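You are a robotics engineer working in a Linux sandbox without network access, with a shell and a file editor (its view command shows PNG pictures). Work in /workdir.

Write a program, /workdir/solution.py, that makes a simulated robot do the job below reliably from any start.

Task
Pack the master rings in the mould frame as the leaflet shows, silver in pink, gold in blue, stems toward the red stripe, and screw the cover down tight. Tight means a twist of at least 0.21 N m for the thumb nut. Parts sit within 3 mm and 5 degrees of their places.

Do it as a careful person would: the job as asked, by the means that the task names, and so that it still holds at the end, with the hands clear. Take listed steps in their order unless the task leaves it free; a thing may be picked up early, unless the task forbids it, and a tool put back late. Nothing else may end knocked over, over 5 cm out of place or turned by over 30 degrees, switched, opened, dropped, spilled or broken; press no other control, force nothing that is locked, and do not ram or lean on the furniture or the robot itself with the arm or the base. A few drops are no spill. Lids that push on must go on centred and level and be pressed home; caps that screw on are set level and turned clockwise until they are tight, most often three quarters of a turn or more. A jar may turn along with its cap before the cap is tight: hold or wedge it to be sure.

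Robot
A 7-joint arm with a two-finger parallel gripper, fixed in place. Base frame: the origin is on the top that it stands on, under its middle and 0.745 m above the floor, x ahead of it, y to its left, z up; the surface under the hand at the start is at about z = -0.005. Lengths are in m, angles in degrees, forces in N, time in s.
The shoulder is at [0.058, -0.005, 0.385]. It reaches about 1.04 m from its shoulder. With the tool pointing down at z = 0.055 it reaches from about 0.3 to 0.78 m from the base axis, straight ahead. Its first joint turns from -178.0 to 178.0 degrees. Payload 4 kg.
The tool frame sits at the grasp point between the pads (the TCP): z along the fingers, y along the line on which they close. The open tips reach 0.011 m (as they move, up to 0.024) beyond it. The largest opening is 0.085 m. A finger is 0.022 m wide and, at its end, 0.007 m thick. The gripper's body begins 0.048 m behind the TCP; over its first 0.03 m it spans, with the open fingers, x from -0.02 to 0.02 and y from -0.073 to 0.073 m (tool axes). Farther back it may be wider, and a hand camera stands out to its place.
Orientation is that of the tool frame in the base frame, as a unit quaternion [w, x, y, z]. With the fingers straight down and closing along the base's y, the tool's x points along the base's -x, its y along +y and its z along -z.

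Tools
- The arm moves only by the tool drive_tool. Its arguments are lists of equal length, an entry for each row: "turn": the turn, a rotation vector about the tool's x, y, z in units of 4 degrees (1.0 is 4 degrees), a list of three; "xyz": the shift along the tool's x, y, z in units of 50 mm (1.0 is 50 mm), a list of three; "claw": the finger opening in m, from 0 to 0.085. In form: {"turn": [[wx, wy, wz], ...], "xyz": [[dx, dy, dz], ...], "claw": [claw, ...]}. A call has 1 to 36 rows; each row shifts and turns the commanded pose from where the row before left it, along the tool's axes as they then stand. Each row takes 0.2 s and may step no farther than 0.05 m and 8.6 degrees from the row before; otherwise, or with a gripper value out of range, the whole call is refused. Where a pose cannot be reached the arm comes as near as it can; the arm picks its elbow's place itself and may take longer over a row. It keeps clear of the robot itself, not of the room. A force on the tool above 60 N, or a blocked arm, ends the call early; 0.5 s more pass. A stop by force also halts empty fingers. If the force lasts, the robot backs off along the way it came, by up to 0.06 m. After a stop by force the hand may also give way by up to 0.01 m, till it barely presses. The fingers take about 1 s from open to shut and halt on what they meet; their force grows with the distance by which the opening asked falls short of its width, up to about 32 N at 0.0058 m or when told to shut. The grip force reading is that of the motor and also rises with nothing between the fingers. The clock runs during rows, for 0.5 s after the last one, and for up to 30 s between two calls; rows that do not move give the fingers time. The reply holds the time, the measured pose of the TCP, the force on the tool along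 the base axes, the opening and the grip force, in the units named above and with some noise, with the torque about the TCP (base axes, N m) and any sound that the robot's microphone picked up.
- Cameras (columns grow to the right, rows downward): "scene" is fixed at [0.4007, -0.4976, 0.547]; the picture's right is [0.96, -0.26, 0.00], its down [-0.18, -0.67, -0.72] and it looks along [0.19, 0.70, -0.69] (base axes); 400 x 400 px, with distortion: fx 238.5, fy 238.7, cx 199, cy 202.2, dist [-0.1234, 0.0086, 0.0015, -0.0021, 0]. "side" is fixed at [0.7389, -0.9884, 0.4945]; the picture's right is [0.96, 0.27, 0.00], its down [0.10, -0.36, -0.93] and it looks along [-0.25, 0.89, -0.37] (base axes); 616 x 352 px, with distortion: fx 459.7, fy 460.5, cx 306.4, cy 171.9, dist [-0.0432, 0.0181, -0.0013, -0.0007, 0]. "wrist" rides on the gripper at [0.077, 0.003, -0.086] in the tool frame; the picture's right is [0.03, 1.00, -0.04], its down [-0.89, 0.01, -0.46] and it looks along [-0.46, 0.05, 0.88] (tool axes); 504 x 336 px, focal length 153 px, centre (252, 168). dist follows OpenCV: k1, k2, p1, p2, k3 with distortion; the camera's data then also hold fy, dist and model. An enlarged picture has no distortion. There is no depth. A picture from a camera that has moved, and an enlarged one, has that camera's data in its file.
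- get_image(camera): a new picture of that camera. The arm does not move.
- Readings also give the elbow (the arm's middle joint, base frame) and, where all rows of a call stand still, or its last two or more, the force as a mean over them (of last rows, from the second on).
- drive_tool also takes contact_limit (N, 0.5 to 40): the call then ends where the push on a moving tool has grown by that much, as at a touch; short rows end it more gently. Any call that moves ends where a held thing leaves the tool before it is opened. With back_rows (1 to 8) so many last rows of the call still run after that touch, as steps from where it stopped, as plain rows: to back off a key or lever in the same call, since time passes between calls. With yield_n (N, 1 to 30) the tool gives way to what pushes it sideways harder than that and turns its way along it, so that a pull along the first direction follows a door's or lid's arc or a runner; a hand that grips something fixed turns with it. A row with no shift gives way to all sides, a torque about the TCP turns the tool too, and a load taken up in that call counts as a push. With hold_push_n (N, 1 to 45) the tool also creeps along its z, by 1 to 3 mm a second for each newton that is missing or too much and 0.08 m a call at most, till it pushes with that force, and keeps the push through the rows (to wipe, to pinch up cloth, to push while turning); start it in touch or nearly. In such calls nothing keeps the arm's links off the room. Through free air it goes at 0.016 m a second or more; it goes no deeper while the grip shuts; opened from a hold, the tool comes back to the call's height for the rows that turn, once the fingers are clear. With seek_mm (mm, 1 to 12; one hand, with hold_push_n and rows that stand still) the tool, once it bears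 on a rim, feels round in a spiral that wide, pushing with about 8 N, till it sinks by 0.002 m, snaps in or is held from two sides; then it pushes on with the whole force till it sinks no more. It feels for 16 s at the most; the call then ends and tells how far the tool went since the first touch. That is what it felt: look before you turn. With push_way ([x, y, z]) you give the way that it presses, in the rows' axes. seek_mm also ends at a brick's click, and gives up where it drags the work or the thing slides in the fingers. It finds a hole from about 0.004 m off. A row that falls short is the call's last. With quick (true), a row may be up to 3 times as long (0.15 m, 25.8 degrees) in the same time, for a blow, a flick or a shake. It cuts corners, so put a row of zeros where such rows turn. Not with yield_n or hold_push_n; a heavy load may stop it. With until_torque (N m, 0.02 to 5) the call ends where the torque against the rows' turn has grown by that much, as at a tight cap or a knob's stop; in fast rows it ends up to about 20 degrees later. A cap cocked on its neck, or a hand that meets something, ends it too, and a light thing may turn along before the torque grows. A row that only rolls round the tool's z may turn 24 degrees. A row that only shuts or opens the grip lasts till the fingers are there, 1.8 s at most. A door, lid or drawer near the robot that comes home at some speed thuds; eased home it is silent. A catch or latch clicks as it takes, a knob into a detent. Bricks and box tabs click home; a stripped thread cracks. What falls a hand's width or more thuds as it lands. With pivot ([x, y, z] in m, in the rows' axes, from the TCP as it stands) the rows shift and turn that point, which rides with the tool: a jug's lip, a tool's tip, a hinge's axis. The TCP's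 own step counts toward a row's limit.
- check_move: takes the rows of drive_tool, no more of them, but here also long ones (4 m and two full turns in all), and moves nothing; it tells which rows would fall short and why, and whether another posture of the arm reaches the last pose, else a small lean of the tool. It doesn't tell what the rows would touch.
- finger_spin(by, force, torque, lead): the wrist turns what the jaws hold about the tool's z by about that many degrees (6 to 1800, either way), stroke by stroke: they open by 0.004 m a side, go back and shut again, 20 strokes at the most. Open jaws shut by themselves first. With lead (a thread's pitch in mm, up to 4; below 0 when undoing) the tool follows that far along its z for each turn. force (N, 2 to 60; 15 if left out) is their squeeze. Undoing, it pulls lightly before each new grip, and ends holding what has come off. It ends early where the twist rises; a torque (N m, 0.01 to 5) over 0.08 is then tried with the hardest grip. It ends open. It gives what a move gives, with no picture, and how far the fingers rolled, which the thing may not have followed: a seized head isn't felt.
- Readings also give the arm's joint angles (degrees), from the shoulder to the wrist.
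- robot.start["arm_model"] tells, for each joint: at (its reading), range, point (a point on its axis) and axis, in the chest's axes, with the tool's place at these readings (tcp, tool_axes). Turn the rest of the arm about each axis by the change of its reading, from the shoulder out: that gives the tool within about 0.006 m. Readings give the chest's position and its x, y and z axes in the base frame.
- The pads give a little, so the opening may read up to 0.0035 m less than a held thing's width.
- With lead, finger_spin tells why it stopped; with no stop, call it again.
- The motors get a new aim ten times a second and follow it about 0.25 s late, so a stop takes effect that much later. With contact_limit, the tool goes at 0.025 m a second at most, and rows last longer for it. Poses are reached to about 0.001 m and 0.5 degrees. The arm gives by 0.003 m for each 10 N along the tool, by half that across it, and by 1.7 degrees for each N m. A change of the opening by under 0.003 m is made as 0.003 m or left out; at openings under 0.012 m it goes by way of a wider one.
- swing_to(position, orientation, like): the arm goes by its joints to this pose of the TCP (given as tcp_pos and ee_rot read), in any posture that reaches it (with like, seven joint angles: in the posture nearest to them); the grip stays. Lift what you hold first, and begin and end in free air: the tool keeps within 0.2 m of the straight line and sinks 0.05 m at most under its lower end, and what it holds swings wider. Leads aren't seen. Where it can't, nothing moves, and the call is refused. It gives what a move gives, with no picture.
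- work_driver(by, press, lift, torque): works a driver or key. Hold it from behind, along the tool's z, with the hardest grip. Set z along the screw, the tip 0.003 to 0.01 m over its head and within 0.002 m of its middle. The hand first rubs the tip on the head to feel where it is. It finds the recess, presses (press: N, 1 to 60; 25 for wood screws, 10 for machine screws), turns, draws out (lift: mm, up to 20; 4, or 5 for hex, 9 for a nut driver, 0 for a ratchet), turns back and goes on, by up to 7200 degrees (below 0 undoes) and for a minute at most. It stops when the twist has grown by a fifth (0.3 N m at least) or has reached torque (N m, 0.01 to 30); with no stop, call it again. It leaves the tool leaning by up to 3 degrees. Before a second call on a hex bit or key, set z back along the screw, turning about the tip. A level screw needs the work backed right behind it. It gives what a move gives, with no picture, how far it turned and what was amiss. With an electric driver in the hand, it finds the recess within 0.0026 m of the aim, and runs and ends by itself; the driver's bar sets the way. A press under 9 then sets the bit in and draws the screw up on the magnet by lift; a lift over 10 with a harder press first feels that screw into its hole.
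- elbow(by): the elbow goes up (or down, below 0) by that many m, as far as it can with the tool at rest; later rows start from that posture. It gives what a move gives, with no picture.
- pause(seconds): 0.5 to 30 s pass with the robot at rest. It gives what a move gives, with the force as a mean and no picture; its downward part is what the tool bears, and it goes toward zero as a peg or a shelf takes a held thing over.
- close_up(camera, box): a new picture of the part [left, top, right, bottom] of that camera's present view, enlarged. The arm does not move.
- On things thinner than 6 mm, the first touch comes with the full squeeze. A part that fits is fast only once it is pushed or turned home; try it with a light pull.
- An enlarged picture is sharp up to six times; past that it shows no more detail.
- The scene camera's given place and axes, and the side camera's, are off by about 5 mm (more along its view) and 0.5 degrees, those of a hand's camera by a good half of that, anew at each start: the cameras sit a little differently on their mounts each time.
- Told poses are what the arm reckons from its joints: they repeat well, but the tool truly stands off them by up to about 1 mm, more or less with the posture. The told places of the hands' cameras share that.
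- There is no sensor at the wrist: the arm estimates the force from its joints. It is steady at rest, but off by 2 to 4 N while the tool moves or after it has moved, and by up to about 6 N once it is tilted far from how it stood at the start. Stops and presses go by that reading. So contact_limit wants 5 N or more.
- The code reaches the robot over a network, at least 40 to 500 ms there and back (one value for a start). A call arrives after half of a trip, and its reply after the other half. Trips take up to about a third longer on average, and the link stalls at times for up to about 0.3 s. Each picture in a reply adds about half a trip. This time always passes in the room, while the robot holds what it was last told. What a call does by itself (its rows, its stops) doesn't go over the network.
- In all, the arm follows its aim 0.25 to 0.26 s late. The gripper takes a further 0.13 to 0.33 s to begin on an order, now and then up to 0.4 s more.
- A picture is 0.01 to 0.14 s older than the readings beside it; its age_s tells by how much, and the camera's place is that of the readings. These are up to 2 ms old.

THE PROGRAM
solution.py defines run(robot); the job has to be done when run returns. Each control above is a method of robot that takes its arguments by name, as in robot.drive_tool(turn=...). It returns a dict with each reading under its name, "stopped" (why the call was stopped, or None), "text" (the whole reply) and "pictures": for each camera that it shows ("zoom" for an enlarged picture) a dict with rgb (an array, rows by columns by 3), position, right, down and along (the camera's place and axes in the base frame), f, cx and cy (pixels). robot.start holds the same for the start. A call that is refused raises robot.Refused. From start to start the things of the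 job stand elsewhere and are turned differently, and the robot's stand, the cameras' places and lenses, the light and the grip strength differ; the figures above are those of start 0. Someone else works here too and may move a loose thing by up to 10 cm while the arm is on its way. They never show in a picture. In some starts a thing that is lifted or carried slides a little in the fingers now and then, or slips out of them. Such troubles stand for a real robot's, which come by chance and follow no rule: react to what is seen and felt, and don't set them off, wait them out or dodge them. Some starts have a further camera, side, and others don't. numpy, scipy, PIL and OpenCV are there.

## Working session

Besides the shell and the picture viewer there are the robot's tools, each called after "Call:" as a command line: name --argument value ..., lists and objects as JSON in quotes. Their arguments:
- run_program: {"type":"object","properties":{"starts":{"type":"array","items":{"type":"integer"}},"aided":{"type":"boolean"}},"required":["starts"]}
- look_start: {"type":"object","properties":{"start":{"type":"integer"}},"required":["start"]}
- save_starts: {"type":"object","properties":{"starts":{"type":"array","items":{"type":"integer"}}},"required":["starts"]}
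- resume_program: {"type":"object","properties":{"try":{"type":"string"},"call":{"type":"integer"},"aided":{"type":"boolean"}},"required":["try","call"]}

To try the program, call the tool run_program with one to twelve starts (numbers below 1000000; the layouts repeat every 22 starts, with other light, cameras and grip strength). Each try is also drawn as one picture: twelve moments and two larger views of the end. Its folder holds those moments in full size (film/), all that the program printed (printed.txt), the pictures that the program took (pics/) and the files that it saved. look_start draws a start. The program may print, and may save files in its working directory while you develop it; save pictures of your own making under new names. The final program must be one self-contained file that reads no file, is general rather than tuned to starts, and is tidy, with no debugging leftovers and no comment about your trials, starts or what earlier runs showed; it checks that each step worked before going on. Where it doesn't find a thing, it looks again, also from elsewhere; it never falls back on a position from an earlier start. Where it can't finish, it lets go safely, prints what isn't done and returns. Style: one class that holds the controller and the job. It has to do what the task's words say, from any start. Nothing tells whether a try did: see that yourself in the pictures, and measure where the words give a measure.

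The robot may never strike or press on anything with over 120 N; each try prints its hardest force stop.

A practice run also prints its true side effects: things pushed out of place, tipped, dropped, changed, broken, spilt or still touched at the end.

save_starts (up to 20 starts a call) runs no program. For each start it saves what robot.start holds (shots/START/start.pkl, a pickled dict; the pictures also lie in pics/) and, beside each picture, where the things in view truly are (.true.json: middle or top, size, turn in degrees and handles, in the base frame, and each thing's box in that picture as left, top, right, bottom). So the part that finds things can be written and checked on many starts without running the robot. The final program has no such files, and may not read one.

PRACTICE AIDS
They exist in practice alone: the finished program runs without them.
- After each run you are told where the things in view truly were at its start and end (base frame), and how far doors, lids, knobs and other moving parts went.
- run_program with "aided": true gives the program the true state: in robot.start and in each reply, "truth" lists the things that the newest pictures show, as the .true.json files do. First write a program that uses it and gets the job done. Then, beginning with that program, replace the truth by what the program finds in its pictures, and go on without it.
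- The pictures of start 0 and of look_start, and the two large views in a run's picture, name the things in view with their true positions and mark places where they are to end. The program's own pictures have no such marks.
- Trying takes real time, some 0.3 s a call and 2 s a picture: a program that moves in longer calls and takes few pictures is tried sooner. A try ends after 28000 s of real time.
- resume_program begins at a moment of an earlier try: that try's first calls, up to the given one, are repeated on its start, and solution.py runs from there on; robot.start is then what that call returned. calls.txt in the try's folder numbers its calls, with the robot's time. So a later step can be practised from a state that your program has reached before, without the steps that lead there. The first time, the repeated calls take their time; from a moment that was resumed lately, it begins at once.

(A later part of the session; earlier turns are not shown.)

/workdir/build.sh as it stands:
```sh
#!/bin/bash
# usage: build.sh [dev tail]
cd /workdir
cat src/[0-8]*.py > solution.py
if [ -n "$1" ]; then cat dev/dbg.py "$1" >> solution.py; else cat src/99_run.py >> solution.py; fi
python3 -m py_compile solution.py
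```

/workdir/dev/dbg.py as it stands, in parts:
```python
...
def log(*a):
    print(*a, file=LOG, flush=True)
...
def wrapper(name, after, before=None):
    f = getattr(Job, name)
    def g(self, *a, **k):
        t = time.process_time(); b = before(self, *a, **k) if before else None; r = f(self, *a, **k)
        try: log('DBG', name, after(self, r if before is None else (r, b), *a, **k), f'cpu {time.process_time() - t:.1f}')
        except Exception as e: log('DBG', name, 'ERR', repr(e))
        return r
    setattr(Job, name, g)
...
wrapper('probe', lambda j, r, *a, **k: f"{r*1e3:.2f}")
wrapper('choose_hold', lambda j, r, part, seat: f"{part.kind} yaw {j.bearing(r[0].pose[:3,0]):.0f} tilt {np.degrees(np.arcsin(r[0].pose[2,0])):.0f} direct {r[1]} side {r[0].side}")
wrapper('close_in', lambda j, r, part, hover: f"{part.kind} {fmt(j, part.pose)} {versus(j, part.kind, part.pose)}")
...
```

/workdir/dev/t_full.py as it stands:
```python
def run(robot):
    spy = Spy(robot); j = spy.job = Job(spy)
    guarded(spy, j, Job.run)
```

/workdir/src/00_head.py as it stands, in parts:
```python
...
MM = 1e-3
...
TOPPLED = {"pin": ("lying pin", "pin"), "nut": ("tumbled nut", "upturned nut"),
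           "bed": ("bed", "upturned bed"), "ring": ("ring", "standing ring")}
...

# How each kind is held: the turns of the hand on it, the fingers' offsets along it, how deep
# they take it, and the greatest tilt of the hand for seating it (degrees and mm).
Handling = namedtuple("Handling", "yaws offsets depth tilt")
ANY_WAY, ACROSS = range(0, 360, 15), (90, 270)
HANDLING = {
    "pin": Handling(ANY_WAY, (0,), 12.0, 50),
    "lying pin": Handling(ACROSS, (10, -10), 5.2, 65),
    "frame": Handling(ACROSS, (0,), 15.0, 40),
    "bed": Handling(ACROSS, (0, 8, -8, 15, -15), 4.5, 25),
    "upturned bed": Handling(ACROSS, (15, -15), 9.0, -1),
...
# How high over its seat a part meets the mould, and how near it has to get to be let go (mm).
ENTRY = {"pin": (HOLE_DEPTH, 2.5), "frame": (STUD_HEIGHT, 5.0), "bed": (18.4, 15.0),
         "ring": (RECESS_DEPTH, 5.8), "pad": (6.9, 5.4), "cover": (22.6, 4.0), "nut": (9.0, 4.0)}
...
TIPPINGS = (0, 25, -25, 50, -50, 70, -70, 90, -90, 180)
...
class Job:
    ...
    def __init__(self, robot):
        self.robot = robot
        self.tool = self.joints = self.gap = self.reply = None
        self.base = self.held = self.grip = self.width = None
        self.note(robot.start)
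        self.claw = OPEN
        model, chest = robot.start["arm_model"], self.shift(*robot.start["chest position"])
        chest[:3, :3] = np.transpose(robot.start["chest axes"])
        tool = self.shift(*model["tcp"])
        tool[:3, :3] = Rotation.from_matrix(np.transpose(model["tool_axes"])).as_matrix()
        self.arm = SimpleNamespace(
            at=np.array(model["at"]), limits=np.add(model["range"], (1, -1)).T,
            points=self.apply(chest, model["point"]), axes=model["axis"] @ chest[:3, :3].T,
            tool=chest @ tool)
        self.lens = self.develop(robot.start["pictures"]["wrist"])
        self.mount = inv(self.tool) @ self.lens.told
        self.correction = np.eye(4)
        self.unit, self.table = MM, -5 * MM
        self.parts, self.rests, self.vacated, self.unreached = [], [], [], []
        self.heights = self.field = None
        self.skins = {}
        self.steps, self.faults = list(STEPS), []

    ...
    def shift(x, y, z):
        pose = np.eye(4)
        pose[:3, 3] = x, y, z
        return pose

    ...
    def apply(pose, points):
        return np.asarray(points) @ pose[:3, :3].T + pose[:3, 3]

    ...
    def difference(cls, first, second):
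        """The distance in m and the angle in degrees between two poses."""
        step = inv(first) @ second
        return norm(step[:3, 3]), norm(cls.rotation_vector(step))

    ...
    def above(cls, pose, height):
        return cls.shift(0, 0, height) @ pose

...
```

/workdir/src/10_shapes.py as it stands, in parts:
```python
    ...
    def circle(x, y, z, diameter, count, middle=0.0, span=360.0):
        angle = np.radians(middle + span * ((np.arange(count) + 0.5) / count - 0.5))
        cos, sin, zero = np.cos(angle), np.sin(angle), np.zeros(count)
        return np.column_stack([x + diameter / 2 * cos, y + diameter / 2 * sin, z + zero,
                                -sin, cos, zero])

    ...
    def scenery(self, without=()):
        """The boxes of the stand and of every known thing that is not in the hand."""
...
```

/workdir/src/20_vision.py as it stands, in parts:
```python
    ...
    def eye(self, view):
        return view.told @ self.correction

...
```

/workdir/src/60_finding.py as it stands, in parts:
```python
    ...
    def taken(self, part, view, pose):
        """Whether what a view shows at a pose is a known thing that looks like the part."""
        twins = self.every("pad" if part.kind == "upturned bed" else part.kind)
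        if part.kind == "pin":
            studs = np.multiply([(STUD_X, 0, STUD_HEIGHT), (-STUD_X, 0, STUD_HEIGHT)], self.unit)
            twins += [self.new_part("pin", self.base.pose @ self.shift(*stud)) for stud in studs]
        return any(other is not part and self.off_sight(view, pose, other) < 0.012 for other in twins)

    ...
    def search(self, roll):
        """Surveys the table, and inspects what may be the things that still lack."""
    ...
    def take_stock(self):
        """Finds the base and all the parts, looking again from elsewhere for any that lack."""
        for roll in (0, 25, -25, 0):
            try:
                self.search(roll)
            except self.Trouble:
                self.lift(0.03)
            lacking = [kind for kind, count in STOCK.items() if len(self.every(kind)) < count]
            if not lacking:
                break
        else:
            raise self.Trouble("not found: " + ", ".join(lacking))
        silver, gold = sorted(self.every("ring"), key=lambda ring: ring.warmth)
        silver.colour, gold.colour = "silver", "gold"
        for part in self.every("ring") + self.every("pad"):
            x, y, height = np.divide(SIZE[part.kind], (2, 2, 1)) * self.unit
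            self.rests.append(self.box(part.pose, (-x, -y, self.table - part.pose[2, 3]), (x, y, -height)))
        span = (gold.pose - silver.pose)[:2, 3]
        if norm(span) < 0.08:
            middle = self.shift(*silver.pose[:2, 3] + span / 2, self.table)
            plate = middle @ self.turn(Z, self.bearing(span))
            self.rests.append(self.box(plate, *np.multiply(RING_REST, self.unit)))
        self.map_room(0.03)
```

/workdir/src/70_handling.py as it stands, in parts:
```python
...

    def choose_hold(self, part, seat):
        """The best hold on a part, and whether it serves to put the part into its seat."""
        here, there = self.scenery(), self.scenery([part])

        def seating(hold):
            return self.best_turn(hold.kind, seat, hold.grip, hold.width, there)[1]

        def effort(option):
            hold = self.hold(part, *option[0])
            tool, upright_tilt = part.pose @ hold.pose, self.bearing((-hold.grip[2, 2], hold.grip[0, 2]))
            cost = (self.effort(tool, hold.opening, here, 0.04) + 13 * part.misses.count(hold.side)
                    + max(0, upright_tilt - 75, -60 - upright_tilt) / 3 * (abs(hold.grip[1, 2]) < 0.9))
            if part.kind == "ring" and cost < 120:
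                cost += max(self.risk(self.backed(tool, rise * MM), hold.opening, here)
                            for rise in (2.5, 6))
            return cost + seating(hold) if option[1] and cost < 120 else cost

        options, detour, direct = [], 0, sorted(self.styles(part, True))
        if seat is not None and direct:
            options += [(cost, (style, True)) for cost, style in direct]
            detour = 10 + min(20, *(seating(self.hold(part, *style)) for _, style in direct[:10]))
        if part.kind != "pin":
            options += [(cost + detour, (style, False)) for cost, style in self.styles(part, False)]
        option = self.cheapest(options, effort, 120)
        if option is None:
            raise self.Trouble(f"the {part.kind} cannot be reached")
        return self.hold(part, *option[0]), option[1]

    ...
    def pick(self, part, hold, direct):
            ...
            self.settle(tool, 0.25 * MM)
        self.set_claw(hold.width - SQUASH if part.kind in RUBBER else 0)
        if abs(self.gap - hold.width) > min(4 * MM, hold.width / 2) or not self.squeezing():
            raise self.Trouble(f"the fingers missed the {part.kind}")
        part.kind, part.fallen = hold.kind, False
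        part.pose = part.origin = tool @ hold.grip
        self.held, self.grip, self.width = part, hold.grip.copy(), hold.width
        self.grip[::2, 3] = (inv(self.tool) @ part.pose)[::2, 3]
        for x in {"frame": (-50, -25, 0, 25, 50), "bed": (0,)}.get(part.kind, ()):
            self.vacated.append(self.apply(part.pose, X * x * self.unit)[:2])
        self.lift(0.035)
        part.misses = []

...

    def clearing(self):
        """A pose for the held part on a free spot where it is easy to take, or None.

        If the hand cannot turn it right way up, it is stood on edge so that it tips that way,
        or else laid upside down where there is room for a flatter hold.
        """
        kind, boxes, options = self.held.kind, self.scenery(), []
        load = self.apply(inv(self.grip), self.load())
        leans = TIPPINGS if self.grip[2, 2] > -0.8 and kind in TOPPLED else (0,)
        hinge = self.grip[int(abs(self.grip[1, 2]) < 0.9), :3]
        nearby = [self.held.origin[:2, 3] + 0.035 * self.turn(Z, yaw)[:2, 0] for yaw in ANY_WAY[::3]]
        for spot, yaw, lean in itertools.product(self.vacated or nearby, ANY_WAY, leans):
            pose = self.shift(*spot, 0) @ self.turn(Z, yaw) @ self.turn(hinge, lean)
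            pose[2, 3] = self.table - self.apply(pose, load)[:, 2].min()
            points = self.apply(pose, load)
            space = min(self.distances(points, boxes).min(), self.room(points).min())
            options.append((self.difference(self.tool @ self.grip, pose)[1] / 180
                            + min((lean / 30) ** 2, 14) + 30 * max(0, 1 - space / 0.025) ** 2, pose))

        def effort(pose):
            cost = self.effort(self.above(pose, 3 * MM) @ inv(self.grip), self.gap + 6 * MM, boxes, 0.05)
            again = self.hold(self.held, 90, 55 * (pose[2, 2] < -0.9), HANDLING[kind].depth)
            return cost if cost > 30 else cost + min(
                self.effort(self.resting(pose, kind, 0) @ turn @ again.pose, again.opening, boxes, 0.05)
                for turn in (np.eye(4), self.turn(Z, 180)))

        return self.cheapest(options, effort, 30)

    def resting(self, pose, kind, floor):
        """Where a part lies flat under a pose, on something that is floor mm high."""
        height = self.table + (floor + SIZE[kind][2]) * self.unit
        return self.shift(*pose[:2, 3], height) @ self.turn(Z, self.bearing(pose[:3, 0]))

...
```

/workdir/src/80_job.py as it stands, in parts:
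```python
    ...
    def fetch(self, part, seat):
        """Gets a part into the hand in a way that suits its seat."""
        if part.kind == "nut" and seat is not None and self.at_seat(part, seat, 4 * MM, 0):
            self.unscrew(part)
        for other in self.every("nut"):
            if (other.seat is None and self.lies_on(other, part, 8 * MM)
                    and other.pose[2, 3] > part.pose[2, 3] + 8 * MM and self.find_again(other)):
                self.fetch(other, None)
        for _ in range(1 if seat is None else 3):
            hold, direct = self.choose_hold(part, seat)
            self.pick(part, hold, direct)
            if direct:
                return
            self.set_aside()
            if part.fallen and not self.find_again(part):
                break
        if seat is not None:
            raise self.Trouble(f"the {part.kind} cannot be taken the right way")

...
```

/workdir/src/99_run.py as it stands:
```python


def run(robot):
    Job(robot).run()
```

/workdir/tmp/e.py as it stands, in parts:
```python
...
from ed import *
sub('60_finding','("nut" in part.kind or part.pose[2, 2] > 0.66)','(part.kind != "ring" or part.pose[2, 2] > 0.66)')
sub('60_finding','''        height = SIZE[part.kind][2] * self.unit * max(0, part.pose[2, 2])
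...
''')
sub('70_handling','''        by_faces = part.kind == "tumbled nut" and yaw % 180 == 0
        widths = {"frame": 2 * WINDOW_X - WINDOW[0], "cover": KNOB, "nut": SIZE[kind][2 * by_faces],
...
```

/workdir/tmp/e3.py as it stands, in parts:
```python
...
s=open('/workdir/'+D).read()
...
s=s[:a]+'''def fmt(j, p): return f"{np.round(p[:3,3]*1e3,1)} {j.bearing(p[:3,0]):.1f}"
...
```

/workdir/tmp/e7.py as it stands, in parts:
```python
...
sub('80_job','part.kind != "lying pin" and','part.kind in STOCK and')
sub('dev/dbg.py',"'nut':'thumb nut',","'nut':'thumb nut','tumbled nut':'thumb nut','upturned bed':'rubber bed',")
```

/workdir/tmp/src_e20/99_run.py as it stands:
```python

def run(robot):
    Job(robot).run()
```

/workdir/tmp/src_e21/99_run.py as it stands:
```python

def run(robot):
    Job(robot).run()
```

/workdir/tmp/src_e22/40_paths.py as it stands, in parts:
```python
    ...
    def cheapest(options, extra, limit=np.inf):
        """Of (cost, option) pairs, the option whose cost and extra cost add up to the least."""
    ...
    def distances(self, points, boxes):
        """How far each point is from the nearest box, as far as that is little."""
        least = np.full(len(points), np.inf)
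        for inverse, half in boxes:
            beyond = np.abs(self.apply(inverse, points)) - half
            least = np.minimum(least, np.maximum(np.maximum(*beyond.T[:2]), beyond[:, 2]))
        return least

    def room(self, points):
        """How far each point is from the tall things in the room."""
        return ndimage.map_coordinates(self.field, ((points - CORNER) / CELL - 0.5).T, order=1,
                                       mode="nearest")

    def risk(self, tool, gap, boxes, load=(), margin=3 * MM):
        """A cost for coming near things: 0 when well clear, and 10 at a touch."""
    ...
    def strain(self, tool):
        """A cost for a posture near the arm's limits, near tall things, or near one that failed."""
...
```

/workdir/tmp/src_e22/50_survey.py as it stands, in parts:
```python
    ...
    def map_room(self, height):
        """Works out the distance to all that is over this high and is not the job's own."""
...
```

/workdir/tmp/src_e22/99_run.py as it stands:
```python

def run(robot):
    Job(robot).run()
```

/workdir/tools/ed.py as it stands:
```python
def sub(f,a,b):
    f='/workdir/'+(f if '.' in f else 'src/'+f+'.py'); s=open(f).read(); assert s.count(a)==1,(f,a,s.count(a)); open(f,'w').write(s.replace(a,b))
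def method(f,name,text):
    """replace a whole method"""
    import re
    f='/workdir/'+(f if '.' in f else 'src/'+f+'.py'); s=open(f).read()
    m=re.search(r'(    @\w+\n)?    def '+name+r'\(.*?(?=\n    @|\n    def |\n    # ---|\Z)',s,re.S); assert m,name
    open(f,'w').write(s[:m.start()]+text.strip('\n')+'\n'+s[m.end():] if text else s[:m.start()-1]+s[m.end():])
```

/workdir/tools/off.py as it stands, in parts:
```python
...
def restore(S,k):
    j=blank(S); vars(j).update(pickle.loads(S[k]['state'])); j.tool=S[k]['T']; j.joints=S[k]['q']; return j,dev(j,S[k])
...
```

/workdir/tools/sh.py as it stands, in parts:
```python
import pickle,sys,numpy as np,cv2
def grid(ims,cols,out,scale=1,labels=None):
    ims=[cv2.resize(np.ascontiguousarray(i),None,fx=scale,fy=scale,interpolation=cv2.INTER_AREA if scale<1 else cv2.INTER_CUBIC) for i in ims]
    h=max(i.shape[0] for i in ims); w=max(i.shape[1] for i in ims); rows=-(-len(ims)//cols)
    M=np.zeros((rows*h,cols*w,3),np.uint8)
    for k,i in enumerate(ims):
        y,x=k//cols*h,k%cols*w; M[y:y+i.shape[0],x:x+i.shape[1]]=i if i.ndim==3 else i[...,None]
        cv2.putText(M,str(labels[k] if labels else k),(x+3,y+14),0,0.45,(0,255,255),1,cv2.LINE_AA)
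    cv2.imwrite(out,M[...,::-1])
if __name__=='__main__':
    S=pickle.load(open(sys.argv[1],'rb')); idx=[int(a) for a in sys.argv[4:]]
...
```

Call:
run_program --starts '[119,101,118,121]' --aided true

```text
start 119: the program ran to its end; ended at 1226 s after 877 calls; force stops 0; side effects: none; picture: runs/074_start119/film.png
truly, at the start (base frame, m): mould clamp base middle [0.325, 0.03, 0.022], turned -38.0 degrees; double mould frame middle [0.226, 0.25, 0.005], turned -12.0 degrees; cover plate middle [0.295, -0.161, 0.009], turned -46.0 degrees; guide pin middle [0.432, -0.072, 0.019], turned 51.0 degrees; rubber bed middle [0.324, 0.498, 0.002], turned -166.0 degrees; master ring middle [0.406, 0.096, 0.02], turned -52.0 degrees; rubber pad middle [0.014, 0.313, 0.01], turned -27.0 degrees; guide pin middle [0.448, -0.106, 0.019], turned 26.0 degrees; rubber bed middle [0.174, -0.069, 0.002], turned 48.0 degrees; master ring middle [0.37, 0.151, 0.02], turned -57.0 degrees; rubber pad middle [0.646, -0.112, 0.01], turned -39.0 degrees; thumb nut middle [0.579, -0.035, 0.003], turned -21.0 degrees; thumb nut middle [0.589, -0.209, 0.003], turned -45.0 degrees; scrap tray middle [0.624, -0.363, 0.008], turned -31.0 degrees; pin block middle [0.458, -0.128, 0.004], turned -66.0 degrees; wind guard middle [0.708, -0.528, 0.065], turned -30.0 degrees
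truly, at the end (base frame, m): mould clamp base middle [0.325, 0.03, 0.022], turned -38.0 degrees; double mould frame middle [0.226, 0.25, 0.005], turned -12.0 degrees; cover plate middle [0.295, -0.161, 0.009], turned -46.0 degrees; guide pin middle [0.432, -0.072, 0.019], turned 51.0 degrees; rubber bed middle [0.397, 0.496, 0.002], turned -20.0 degrees; master ring middle [0.406, 0.096, 0.02], turned -52.0 degrees; rubber pad middle [0.014, 0.313, 0.01], turned -27.0 degrees; guide pin middle [0.448, -0.106, 0.019], turned 26.0 degrees; rubber bed middle [0.174, -0.069, 0.002], turned 48.0 degrees; master ring middle [0.37, 0.151, 0.02], turned -57.0 degrees; rubber pad middle [0.646, -0.112, 0.01], turned -39.0 degrees; thumb nut middle [0.579, -0.035, 0.003], turned -21.0 degrees; thumb nut middle [0.589, -0.209, 0.003], turned -45.0 degrees; leaflet middle [0.548, 0.24, 0.123], turned -46.0 degrees; ring rest middle [0.399, 0.132, 0.009], turned -57.0 degrees; talc jar middle [0.202, 0.662, 0.046], turned -18.0 degrees
(4.5, 3.5) -2/6 -2/7 -3/4SLIP -2/7 -2/7 -2/6SLIP
(7.5, 3.5) -2/10 -1/11 SLIP -1/11 -2/8 -2/11SLIP
(7.5, 5.5) -2/14 -3/14 -4/7 -2/18 -3/14
(7.5, 60) ? ? ? SLIP ?
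real 927 cpu 93 MB 519

start 101: the program ran to its end; ended at 1814 s after 1110 calls; force stops 0; side effects: none; picture: runs/074_start101/film.png
truly, at the start (base frame, m): mould clamp base middle [0.509, -0.001, 0.025], turned 109.0 degrees; double mould frame middle [0.281, 0.149, 0.007], turned 8.0 degrees; cover plate middle [0.745, 0.08, 0.011], turned -177.0 degrees; guide pin middle [0.566, 0.194, 0.021], turned -59.0 degrees; rubber bed middle [0.048, 0.334, 0.003], turned -98.0 degrees; master ring middle [0.441, 0.19, 0.021], turned -25.0 degrees; rubber pad middle [0.161, 0.343, 0.012], turned 24.0 degrees; guide pin middle [0.604, 0.206, 0.021], turned -79.0 degrees; rubber bed middle [0.243, 0.013, 0.003], turned 49.0 degrees; master ring middle [0.495, 0.168, 0.021], turned -21.0 degrees; rubber pad middle [0.749, 0.389, 0.012], turned -26.0 degrees; thumb nut middle [0.615, 0.353, 0.005], turned -3.0 degrees; thumb nut middle [0.669, 0.32, 0.005], turned -150.0 degrees; ring rest middle [0.473, 0.191, 0.01], turned -21.0 degrees; pin block middle [0.628, 0.213, 0.005], turned 18.0 degrees; leaflet middle [0.436, 0.487, 0.139], turned 1.0 degrees
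truly, at the end (base frame, m): mould clamp base middle [0.509, -0.001, 0.025], turned 109.0 degrees; double mould frame middle [0.281, 0.149, 0.007], turned 8.0 degrees; cover plate middle [0.745, 0.08, 0.011], turned -177.0 degrees; guide pin middle [0.566, 0.194, 0.021], turned -59.0 degrees; rubber bed middle [0.06, 0.308, 0.003], turned -124.0 degrees; master ring middle [0.441, 0.19, 0.021], turned -25.0 degrees; rubber pad middle [0.161, 0.343, 0.012], turned 24.0 degrees; guide pin middle [0.604, 0.206, 0.021], turned -79.0 degrees; rubber bed middle [0.243, 0.013, 0.003], turned 49.0 degrees; master ring middle [0.495, 0.168, 0.021], turned -21.0 degrees; rubber pad middle [0.749, 0.389, 0.012], turned -26.0 degrees; thumb nut middle [0.615, 0.353, 0.005], turned -3.0 degrees; thumb nut middle [0.669, 0.32, 0.005], turned -150.0 degrees; wooden block middle [0.161, 0.343, 0.003], turned 24.0 degrees; talc jar middle [0.021, 0.539, 0.049], turned -49.0 degrees
(4.5, 3.5) -2/6SLIP -2/6 -3/3 -1/4 -2/5 -3/2SLIP -2/3 -3/3
(7.5, 3.5) -1/8 -1/8 -2/6SLIP -1/9 -1/8 -1/8 -1/7SLIP -1/8SLIP
(7.5, 5.5) -2/12 -2/12 -4/7 -3/12 -3/11SLIP -3/12SLIP -3/8 -3/11
(7.5, 60) ? ? ? ? ? ? ? ?
real 1286 cpu 91 MB 519

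start 118: the program ran to its end; ended at 1461 s after 1090 calls; force stops 0; side effects: none; picture: runs/074_start118/film.png
truly, at the start (base frame, m): mould clamp base middle [0.481, 0.182, 0.021], turned -17.0 degrees; double mould frame middle [0.219, 0.084, 0.004], turned 47.0 degrees; cover plate middle [0.748, 0.125, 0.007], turned 73.0 degrees; rubber bed middle [0.068, 0.272, 0.0], turned -131.0 degrees; master ring middle [0.606, 0.255, 0.019], turned 6.0 degrees; rubber pad middle [0.216, 0.25, 0.009], turned -11.0 degrees; rubber bed middle [0.01, 0.363, 0.0], turned -104.0 degrees; master ring middle [0.671, 0.262, 0.019], turned 9.0 degrees; rubber pad middle [0.858, 0.353, 0.009], turned 24.0 degrees; thumb nut middle [0.742, 0.279, 0.002], turned -68.0 degrees; thumb nut middle [0.5, 0.062, 0.002], turned -154.0 degrees
truly, at the end (base frame, m): mould clamp base middle [0.481, 0.182, 0.021], turned -17.0 degrees; double mould frame middle [0.219, 0.084, 0.004], turned 47.0 degrees; cover plate middle [0.748, 0.125, 0.007], turned 73.0 degrees; rubber bed middle [0.068, 0.272, 0.0], turned -131.0 degrees; master ring middle [0.606, 0.255, 0.019], turned 6.0 degrees; rubber pad middle [0.216, 0.25, 0.009], turned -11.0 degrees; rubber bed middle [0.017, 0.384, 0.0], turned -130.0 degrees; master ring middle [0.671, 0.262, 0.019], turned 9.0 degrees; rubber pad middle [0.858, 0.353, 0.009], turned 24.0 degrees; thumb nut middle [0.742, 0.279, 0.002], turned -68.0 degrees; thumb nut middle [0.5, 0.062, 0.002], turned -154.0 degrees; talc jar middle [0.011, 0.5, 0.043], turned 12.0 degrees; shellac jar middle [-0.328, 0.47, 0.043], turned -4.0 degrees; wooden block middle [0.216, 0.25, 0.0], turned -11.0 degrees; stone sorting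 board middle [-0.468, 0.121, -0.002], turned -175.0 degrees
(4.5, 3.5) -2/6 -2/5 -2/3SLIP -2/5SLIP -2/5 -2/5 SLIP -2/4
(7.5, 3.5) -1/8 -1/9 -1/8 -1/9 -1/9 -1/9SLIP -1/6 -0/9
(7.5, 5.5) -2/11 -2/11 -3/7 -2/10 -2/10 -2/11 -5/4SLIP -2/11
(7.5, 60) SLIP SLIP ? ? ? ? ? ?
real 1140 cpu 92 MB 518

start 121: the program ran to its end; ended at 1810 s after 1170 calls; force stops 0; side effects: none; picture: runs/074_start121/film.png
truly, at the start (base frame, m): mould clamp base middle [0.491, 0.157, 0.022], turned -17.0 degrees; double mould frame middle [0.263, 0.15, 0.004], turned -6.0 degrees; cover plate middle [0.523, -0.019, 0.008], turned -25.0 degrees; guide pin middle [0.649, 0.252, 0.018], turned -174.0 degrees; rubber bed middle [0.14, 0.451, 0.001], turned -124.0 degrees; master ring middle [0.429, 0.286, 0.017], turned -5.0 degrees; rubber pad middle [0.202, 0.267, 0.011], turned 19.0 degrees; guide pin middle [0.684, 0.263, 0.018], turned -42.0 degrees; rubber bed middle [0.024, 0.366, 0.001], turned -174.0 degrees; master ring middle [0.488, 0.272, 0.017], turned -12.0 degrees; rubber pad middle [0.735, 0.135, 0.011], turned 12.0 degrees; thumb nut middle [0.481, 0.355, 0.003], turned -177.0 degrees; thumb nut middle [0.712, 0.263, 0.018], turned -162.0 degrees; talc jar middle [0.051, 0.545, 0.044], turned 23.0 degrees; leaflet middle [0.478, 0.48, 0.125], turned -2.0 degrees; wooden block middle [0.202, 0.267, 0.002], turned 19.0 degrees
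truly, at the end (base frame, m): mould clamp base middle [0.491, 0.157, 0.022], turned -17.0 degrees; double mould frame middle [0.263, 0.15, 0.004], turned -6.0 degrees; cover plate middle [0.523, -0.019, 0.008], turned -25.0 degrees; guide pin middle [0.649, 0.252, 0.018], turned -174.0 degrees; rubber bed middle [0.116, 0.428, 0.001], turned -142.0 degrees; master ring middle [0.429, 0.286, 0.017], turned -5.0 degrees; rubber pad middle [0.202, 0.267, 0.011], turned 19.0 degrees; guide pin middle [0.684, 0.263, 0.018], turned -42.0 degrees; rubber bed middle [0.024, 0.366, 0.001], turned -174.0 degrees; master ring middle [0.488, 0.272, 0.017], turned -12.0 degrees; rubber pad middle [0.735, 0.135, 0.011], turned 12.0 degrees; thumb nut middle [0.481, 0.355, 0.003], turned -177.0 degrees; thumb nut middle [0.712, 0.263, 0.018], turned -162.0 degrees; talc jar middle [0.051, 0.545, 0.044], turned 23.0 degrees; wooden block middle [0.202, 0.267, 0.002], turned 19.0 degrees; leaflet middle [0.478, 0.48, 0.125], turned -2.0 degrees
(4.5, 3.5) SLIP SLIP -3/6SLIP -3/6SLIP -3/6 -2/5 SLIP SLIP
(7.5, 3.5) -2/10 -2/11 -2/11 -2/11 -2/7 -2/9 -3/6 -2/8
(7.5, 5.5) -4/13 -4/15 -6/7 -4/14 -4/2SLIP SLIP -5/4SLIP SLIP
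(7.5, 60) ? ? ? ? ? ? ? ?
real 1218 cpu 95 MB 521
```

```bash
cd /workdir && export OMP_NUM_THREADS=1 && python - <<'E'
import sys; sys.path.insert(0,'tools')
from ed import *
sub('00_head','"bed": Handling(ACROSS, (0, 8, -8, 15, -15), 4.5, 25)','"bed": Handling(ACROSS, (9, -9, 15, -15), 7.4, 20)')
sub('00_head','"bed": (18.4, 15.0)','"bed": (18.4, 16.8)')
sub('70_handling','''        hinge = self.grip[int(abs(self.grip[1, 2]) < 0.9), :3]
''','''        leans = [lean for lean in leans if kind != "bed" or abs(lean) != 90]
        hinge = self.grip[int(abs(self.grip[1, 2]) < 0.9), :3]
''')
E
grep -nE 'DBG (choose_hold|close_in|find_again) (frame|.*nut|base)|TROUBLE' runs/073_start121/log.txt | sed 's/run.run.assemble.install.//; s/ cpu.*//' | cut -c1-125 | awk 'NR<=24 || /nut|base/' | head -64
```

```text
333:DBG close_in base [491.9 157.7   8.7] -16.7 TRUE [-0.6 -0.9 -0.1] yaw -0.3 tilt 0/0
409:DBG close_in base [490.9 157.8   8.7] -16.6 TRUE [ 0.3 -0.7 -0.1] yaw -0.4 tilt 0/0
431:DBG choose_hold frame yaw 90 tilt 5 direct True side (90, 0)
454:DBG TROUBLE the frame is not where it was fetch/pick/close_in
467:DBG find_again base True [491.5 157.7   8.7] -16.7
492:DBG find_again frame True [184.2 113.   13.8] 172.6
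493:DBG choose_hold frame yaw -90 tilt -35 direct False side (90, 0)
506:DBG close_in frame [184.1 113.4  13.7] 172.6 TRUE [ 0.1  0.4 -0.9] yaw 0.4 tilt 0/0
525:DBG choose_hold frame yaw 90 tilt 40 direct False side (90, 0)
541:DBG close_in frame [184.1 113.   13.4] 172.5 TRUE [ 0.1 -0.  -0.6] yaw -0.5 tilt 0/0
560:DBG choose_hold frame yaw -90 tilt -35 direct False side (90, 0)
572:DBG close_in frame [184.2 113.4  13.6] 172.6 TRUE [ 0.1  0.4 -0.7] yaw 0.4 tilt 0/0
587:DBG TROUBLE the frame cannot be taken the right way fetch
601:DBG find_again base True [491.4 157.6   8.7] -16.5
612:DBG find_again frame True [184.5 112.8  13.5] 173.0
613:DBG choose_hold frame yaw -90 tilt -35 direct False side (90, 0)
626:DBG close_in frame [184.4 113.2  13.6] 173.0 TRUE [ 0.4  0.3 -0.8] yaw -0.0 tilt 0/0
641:DBG choose_hold frame yaw -90 tilt -35 direct False side (90, 0)
650:DBG close_in frame [184.8 113.6  13.2] 173.0 TRUE [-0.3  0.6 -0.4] yaw -0.0 tilt 0/0
663:DBG choose_hold frame yaw -90 tilt -35 direct False side (90, 0)
672:DBG close_in frame [185.  112.7  13.5] 173.1 TRUE [-0.1  0.7 -0.7] yaw -0.1 tilt 0/0
688:DBG TROUBLE the frame cannot be taken the right way fetch
702:DBG find_again base True [491.5 157.8   8.7] -16.5
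713:DBG find_again frame True [185.  112.2  13.5] 172.9
751:DBG find_again base True [491.4 157.8   8.7] -16.5
794:DBG close_in base [491.3 157.9   8.7] -16.5 TRUE [-0.  -0.9 -0.1] yaw -0.5 tilt 0/0
860:DBG find_again base True [491.  157.7   8.7] -16.6
987:DBG find_again base True [491.4 157.5   8.7] -16.5
1066:DBG find_again base True [491.2 157.8   8.7] -16.5
1330:DBG find_again base True [491.5 157.9   8.7] -16.7
1517:DBG close_in base [491.2 157.8   8.7] -16.5 TRUE [ 0.  -0.8 -0.1] yaw -0.5 tilt 0/0
1540:DBG choose_hold nut yaw -90 tilt -10 direct True side (90, 0)
1553:DBG close_in nut [481.  355.2   9.7] 0.0 TRUE [ 0.  -0.2  0.2] yaw 0.0 tilt 0/0
1563:DBG TROUBLE the nut slipped out of the fingers place/close_in/face/try_travel/follow/note
1580:DBG find_again base True [491.7 157.5   8.7] -16.6
1606:DBG find_again upturned nut True [522.8 345.2   4.8] 0.0
1607:DBG choose_hold upturned nut yaw -75 tilt -40 direct False side (105, 0)
1621:DBG close_in upturned nut [522.9 344.6   5.5] 0.0 TRUE [0.1 0.4 2.2] yaw 0.0 tilt 180/0
1649:DBG find_again tumbled nut True [ 23.2 364.6  10.5] -121.1
1650:DBG choose_hold tumbled nut yaw -90 tilt 75 direct False side (90, 5)
1662:DBG close_in tumbled nut [ 23.  364.7  10.5] -121.1 TRUE [ 0.1 -0.5 -0.1] yaw 0.0 tilt 90/90
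1668:DBG TROUBLE the nut slipped out of the fingers fetch/pick/lift/move/follow/note
1685:DBG find_again base True [491.3 157.4   8.7] -16.5
1707:DBG find_again nut True [ 46.  350.1  10.1] 0.0
1708:DBG choose_hold nut yaw 90 tilt 0 direct True side (90, 0)
1721:DBG close_in nut [ 45.8 350.1  10.2] 0.0 TRUE [ 0.2 -0.1 -0.3] yaw 0.0 tilt 0/0
1732:DBG TROUBLE the nut slipped out of the fingers place/close_in/face/try_travel/swing/note
1745:DBG find_again base True [491.4 158.1   8.7] -16.5
1773:DBG find_again upturned nut True [333.2 253.1   5.4] 0.0
1774:DBG choose_hold upturned nut yaw 90 tilt 55 direct False side (90, 0)
1792:DBG close_in upturned nut [332.9 252.7   4.7] 0.0 TRUE [0.1 0.3 2.9] yaw 0.0 tilt 180/0
1832:DBG find_again tumbled nut True [ 23.3 366.2   9.9] 60.3
1833:DBG choose_hold tumbled nut yaw 90 tilt -60 direct False side (90, 5)
1850:DBG close_in tumbled nut [ 22.3 366.2   8.3] 59.0 TRUE [0.5 0.1 0.4] yaw 0.0 tilt 90/95
1889:DBG find_again nut True [ 18.9 369.6  11. ] 0.0
1890:DBG choose_hold nut yaw 180 tilt 0 direct True side (0, 0)
1902:DBG close_in nut [ 18.6 369.4  10.3] 0.0 TRUE [-0.6 -0.4 -0.3] yaw 0.0 tilt 0/0
1931:DBG TROUBLE the base is not where it was place/close_in
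1991:DBG find_again base True [491.1 157.9   8.7] -16.6
2003:DBG find_again nut True [ 24.2 366.6  10.6] -60.0
2004:DBG choose_hold nut yaw 90 tilt 0 direct True side (90, 0)
2016:DBG close_in nut [ 24.2 366.6  10. ] -60.0 TRUE [ 0.4 -0.5 -0. ] yaw 0.0 tilt 0/0
2036:DBG close_in base [491.3 157.6   8.7] -16.6 TRUE [-0.2 -0.7 -0.1] yaw -0.4 tilt 0/0
2064:DBG close_in nut [560.8 136.7  52.5] -76.6 TRUE [-0.3  0.3 -0.5] yaw 0.0 tilt 0/0
```

```bash
cd /workdir && export OMP_NUM_THREADS=1 && python - <<'E'
import sys; sys.path.insert(0,'tools')
from ed import *
sub('00_head','self.parts, self.rests, self.vacated, self.unreached','self.parts, self.rests, self.spots, self.unreached')
sub('70_handling','''        for x in {"frame": (-50, -25, 0, 25, 50), "bed": (0,)}.get(part.kind, ()):
            self.vacated.append(self.apply(part.pose, X * x * self.unit)[:2])
''','')
sub('60_finding','''        span = (gold.pose - silver.pose)[:2, 3]
''','''        self.spots = [self.apply(part.pose, X * x * self.unit)[:2] for part in self.parts
                      for x in SPOTS.get(part.kind, ())]
        span = (gold.pose - silver.pose)[:2, 3]
''')
sub('00_head','''
# How each kind is held''','''# Where along the larger parts the table is bare once they are taken.
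SPOTS = {"frame": (-50, -25, 0, 25, 50), "cover": (0,), "bed": (0,)}

# How each kind is held''')
method('70_handling','clearing','''
    def clearing(self):
        """A pose for the held part on a free spot where it is easy to take, or None.

        If the hand cannot turn it right way up, it is stood on edge so that it tips that way,
        or else laid upside down where there is room for a flatter hold.
        """
        kind, boxes, options = self.held.kind, self.scenery(), []
        load = self.apply(inv(self.grip), self.load())
        leans = TIPPINGS if self.grip[2, 2] > -0.8 and kind in TOPPLED else (0,)
        leans = [lean for lean in leans if kind != "bed" or abs(lean) != 90]
        hinge = self.grip[int(abs(self.grip[1, 2]) < 0.9), :3]
        nearby = self.circle(*self.held.origin[:3, 3], 0.07, 8)[:, :2]
        spots = [(0, spot) for spot in self.spots] + [(6, spot) for spot in nearby]
        for (cost, spot), yaw, lean in itertools.product(spots, ANY_WAY, leans):
            pose = self.shift(*spot, 0) @ self.turn(Z, yaw) @ self.turn(hinge, lean)
            pose[2, 3] = self.table - self.apply(pose, load)[:, 2].min()
            points = self.apply(pose, load)
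            space = min(self.distances(points, boxes).min(), self.room(points).min())
            options.append((cost + self.difference(self.tool @ self.grip, pose)[1] / 180
                            + min((lean / 30) ** 2, 14) + 30 * max(0, 1 - space / 0.025) ** 2, pose))

        def effort(pose):
            cost = self.effort(self.above(pose, 3 * MM) @ inv(self.grip), self.gap + 6 * MM, boxes, 0.05)
            again = self.hold(self.held, 90, 55 * (pose[2, 2] < -0.9), HANDLING[kind].depth)
            return cost if cost > 30 else cost + min(
                self.effort(self.resting(pose, kind, 0) @ turn @ again.pose, again.opening, boxes, 0.05)
                for turn in (np.eye(4), self.turn(Z, 180)))

        return self.cheapest(options, effort, 30)
''')
sub('70_handling','''    def choose_hold(self, part, seat):
        """The best hold on a part, and whether it serves to put the part into its seat."""
''','''    def choose_hold(self, part, seat, detours):
        """The best hold on a part, and whether it serves to put the part into its seat.

        The more often the part has been set aside already, the less another detour promises.
        """
''')
sub('70_handling','''            detour = 10 + min(20, *(seating(self.hold(part, *style)) for _, style in direct[:10]))
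''','''            easiest = min(seating(self.hold(part, *style)) for _, style in direct[:10])
            detour = 10 + 12 * detours + min(20, easiest)
''')
sub('80_job','''        for _ in range(1 if seat is None else 3):
            hold, direct = self.choose_hold(part, seat)
''','''        for detours in range(1 if seat is None else 4):
            hold, direct = self.choose_hold(part, seat, detours)
''')
sub('dev/dbg.py',"wrapper('choose_hold', lambda j, r, part, seat:","wrapper('choose_hold', lambda j, r, part, seat, n:")
E
grep -n "vacated\|choose_hold" dev/*.py | cut -c1-100; cat > tmp/t.py <<'E'
import sys,re; sys.path.insert(0,'/workdir/tools')
from off import *
for run,ln,kind in (('073_start121',493,'frame'),('073_start119',844,'upturned bed')):
    L=open(f'/workdir/runs/{run}/log.txt').read().splitlines(); k=int(re.search(r'shot (\d+)','\n'.join(L[ln:]))[1])
    S=pickle.load(open(f'/workdir/runs/{run}/shots.pkl','rb')); 
    k0=[i for i,s in enumerate(S) if 'install' in s['who']][0]; j0,_=restore(S,k0)
    j,v=restore(S,k); j.heights=S[0]['heights']; j.map_room(.03); del S
    j.spots=[j.apply(p.pose, X*x*j.unit)[:2] for p in j0.parts for x in SPOTS.get(p.kind,())]
    part=[p for p in j.parts if p.kind==kind][0]
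    seat=j.shift(*np.multiply(j.steps[0][2],j.unit))
    for n in range(3):
        t=time.time(); h,d=j.choose_hold(part,seat,n)
        tool=part.pose@h.pose; print('  ',h.side,d,f'w{h.width*1e3:.1f}',tool[:3,2],'risk',round(j.risk(tool,h.opening,j.scenery()),1),'strain',round(j.strain(tool),1),f'{time.time()-t:.0f}s')
        if not d and n==0:
            old=part.kind; part.kind=h.kind; part.origin=tool@h.grip; j.held,j.grip,j.width,j.gap,j.tool=part,h.grip,h.width,h.width,j.above(tool,.035); c=j.clearing(); print('      ->',c is not None and (c[:3,3],c[:3,2]),f'{time.time()-t:.0f}s'); j.held=None; part.kind=old
E
python tmp/t.py
```

```text
dev/dbg.py:58:wrapper('choose_hold', lambda j, r, part, seat, n: f"{part.kind} yaw {j.bearing(r[0].p
dev/t_lab.py:10:    choose = Job.choose_hold
dev/t_lab.py:13:    Job.choose_hold = chosen
   (90, 0) False w16.6 [-0.074 -0.569 -0.819] risk 29.7 strain 0.0 0s
      -> (array([0.311, 0.145, 0.014]), array([0., 0., 1.])) 1s
   (90, 0) True w16.6 [-0.065 -0.496 -0.866] risk 43.3 strain 0.0 0s
   (90, 0) True w16.6 [-0.065 -0.496 -0.866] risk 43.3 strain 0.0 0s
   (90, -15) False w43.6 [-0.082  0.541 -0.837] risk 4.0 strain 0.0 0s
      -> (array([ 0.325,  0.497, -0.004]), array([ 0.,  0., -1.])) 6s
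   (90, -15) False w43.6 [-0.082  0.541 -0.837] risk 4.0 strain 0.0 0s
   (90, -15) False w43.6 [-0.082  0.541 -0.837] risk 4.0 strain 0.0 0s
```

```bash
cd /workdir && ./build.sh dev/t_full.py
```

```text
(no output)
```

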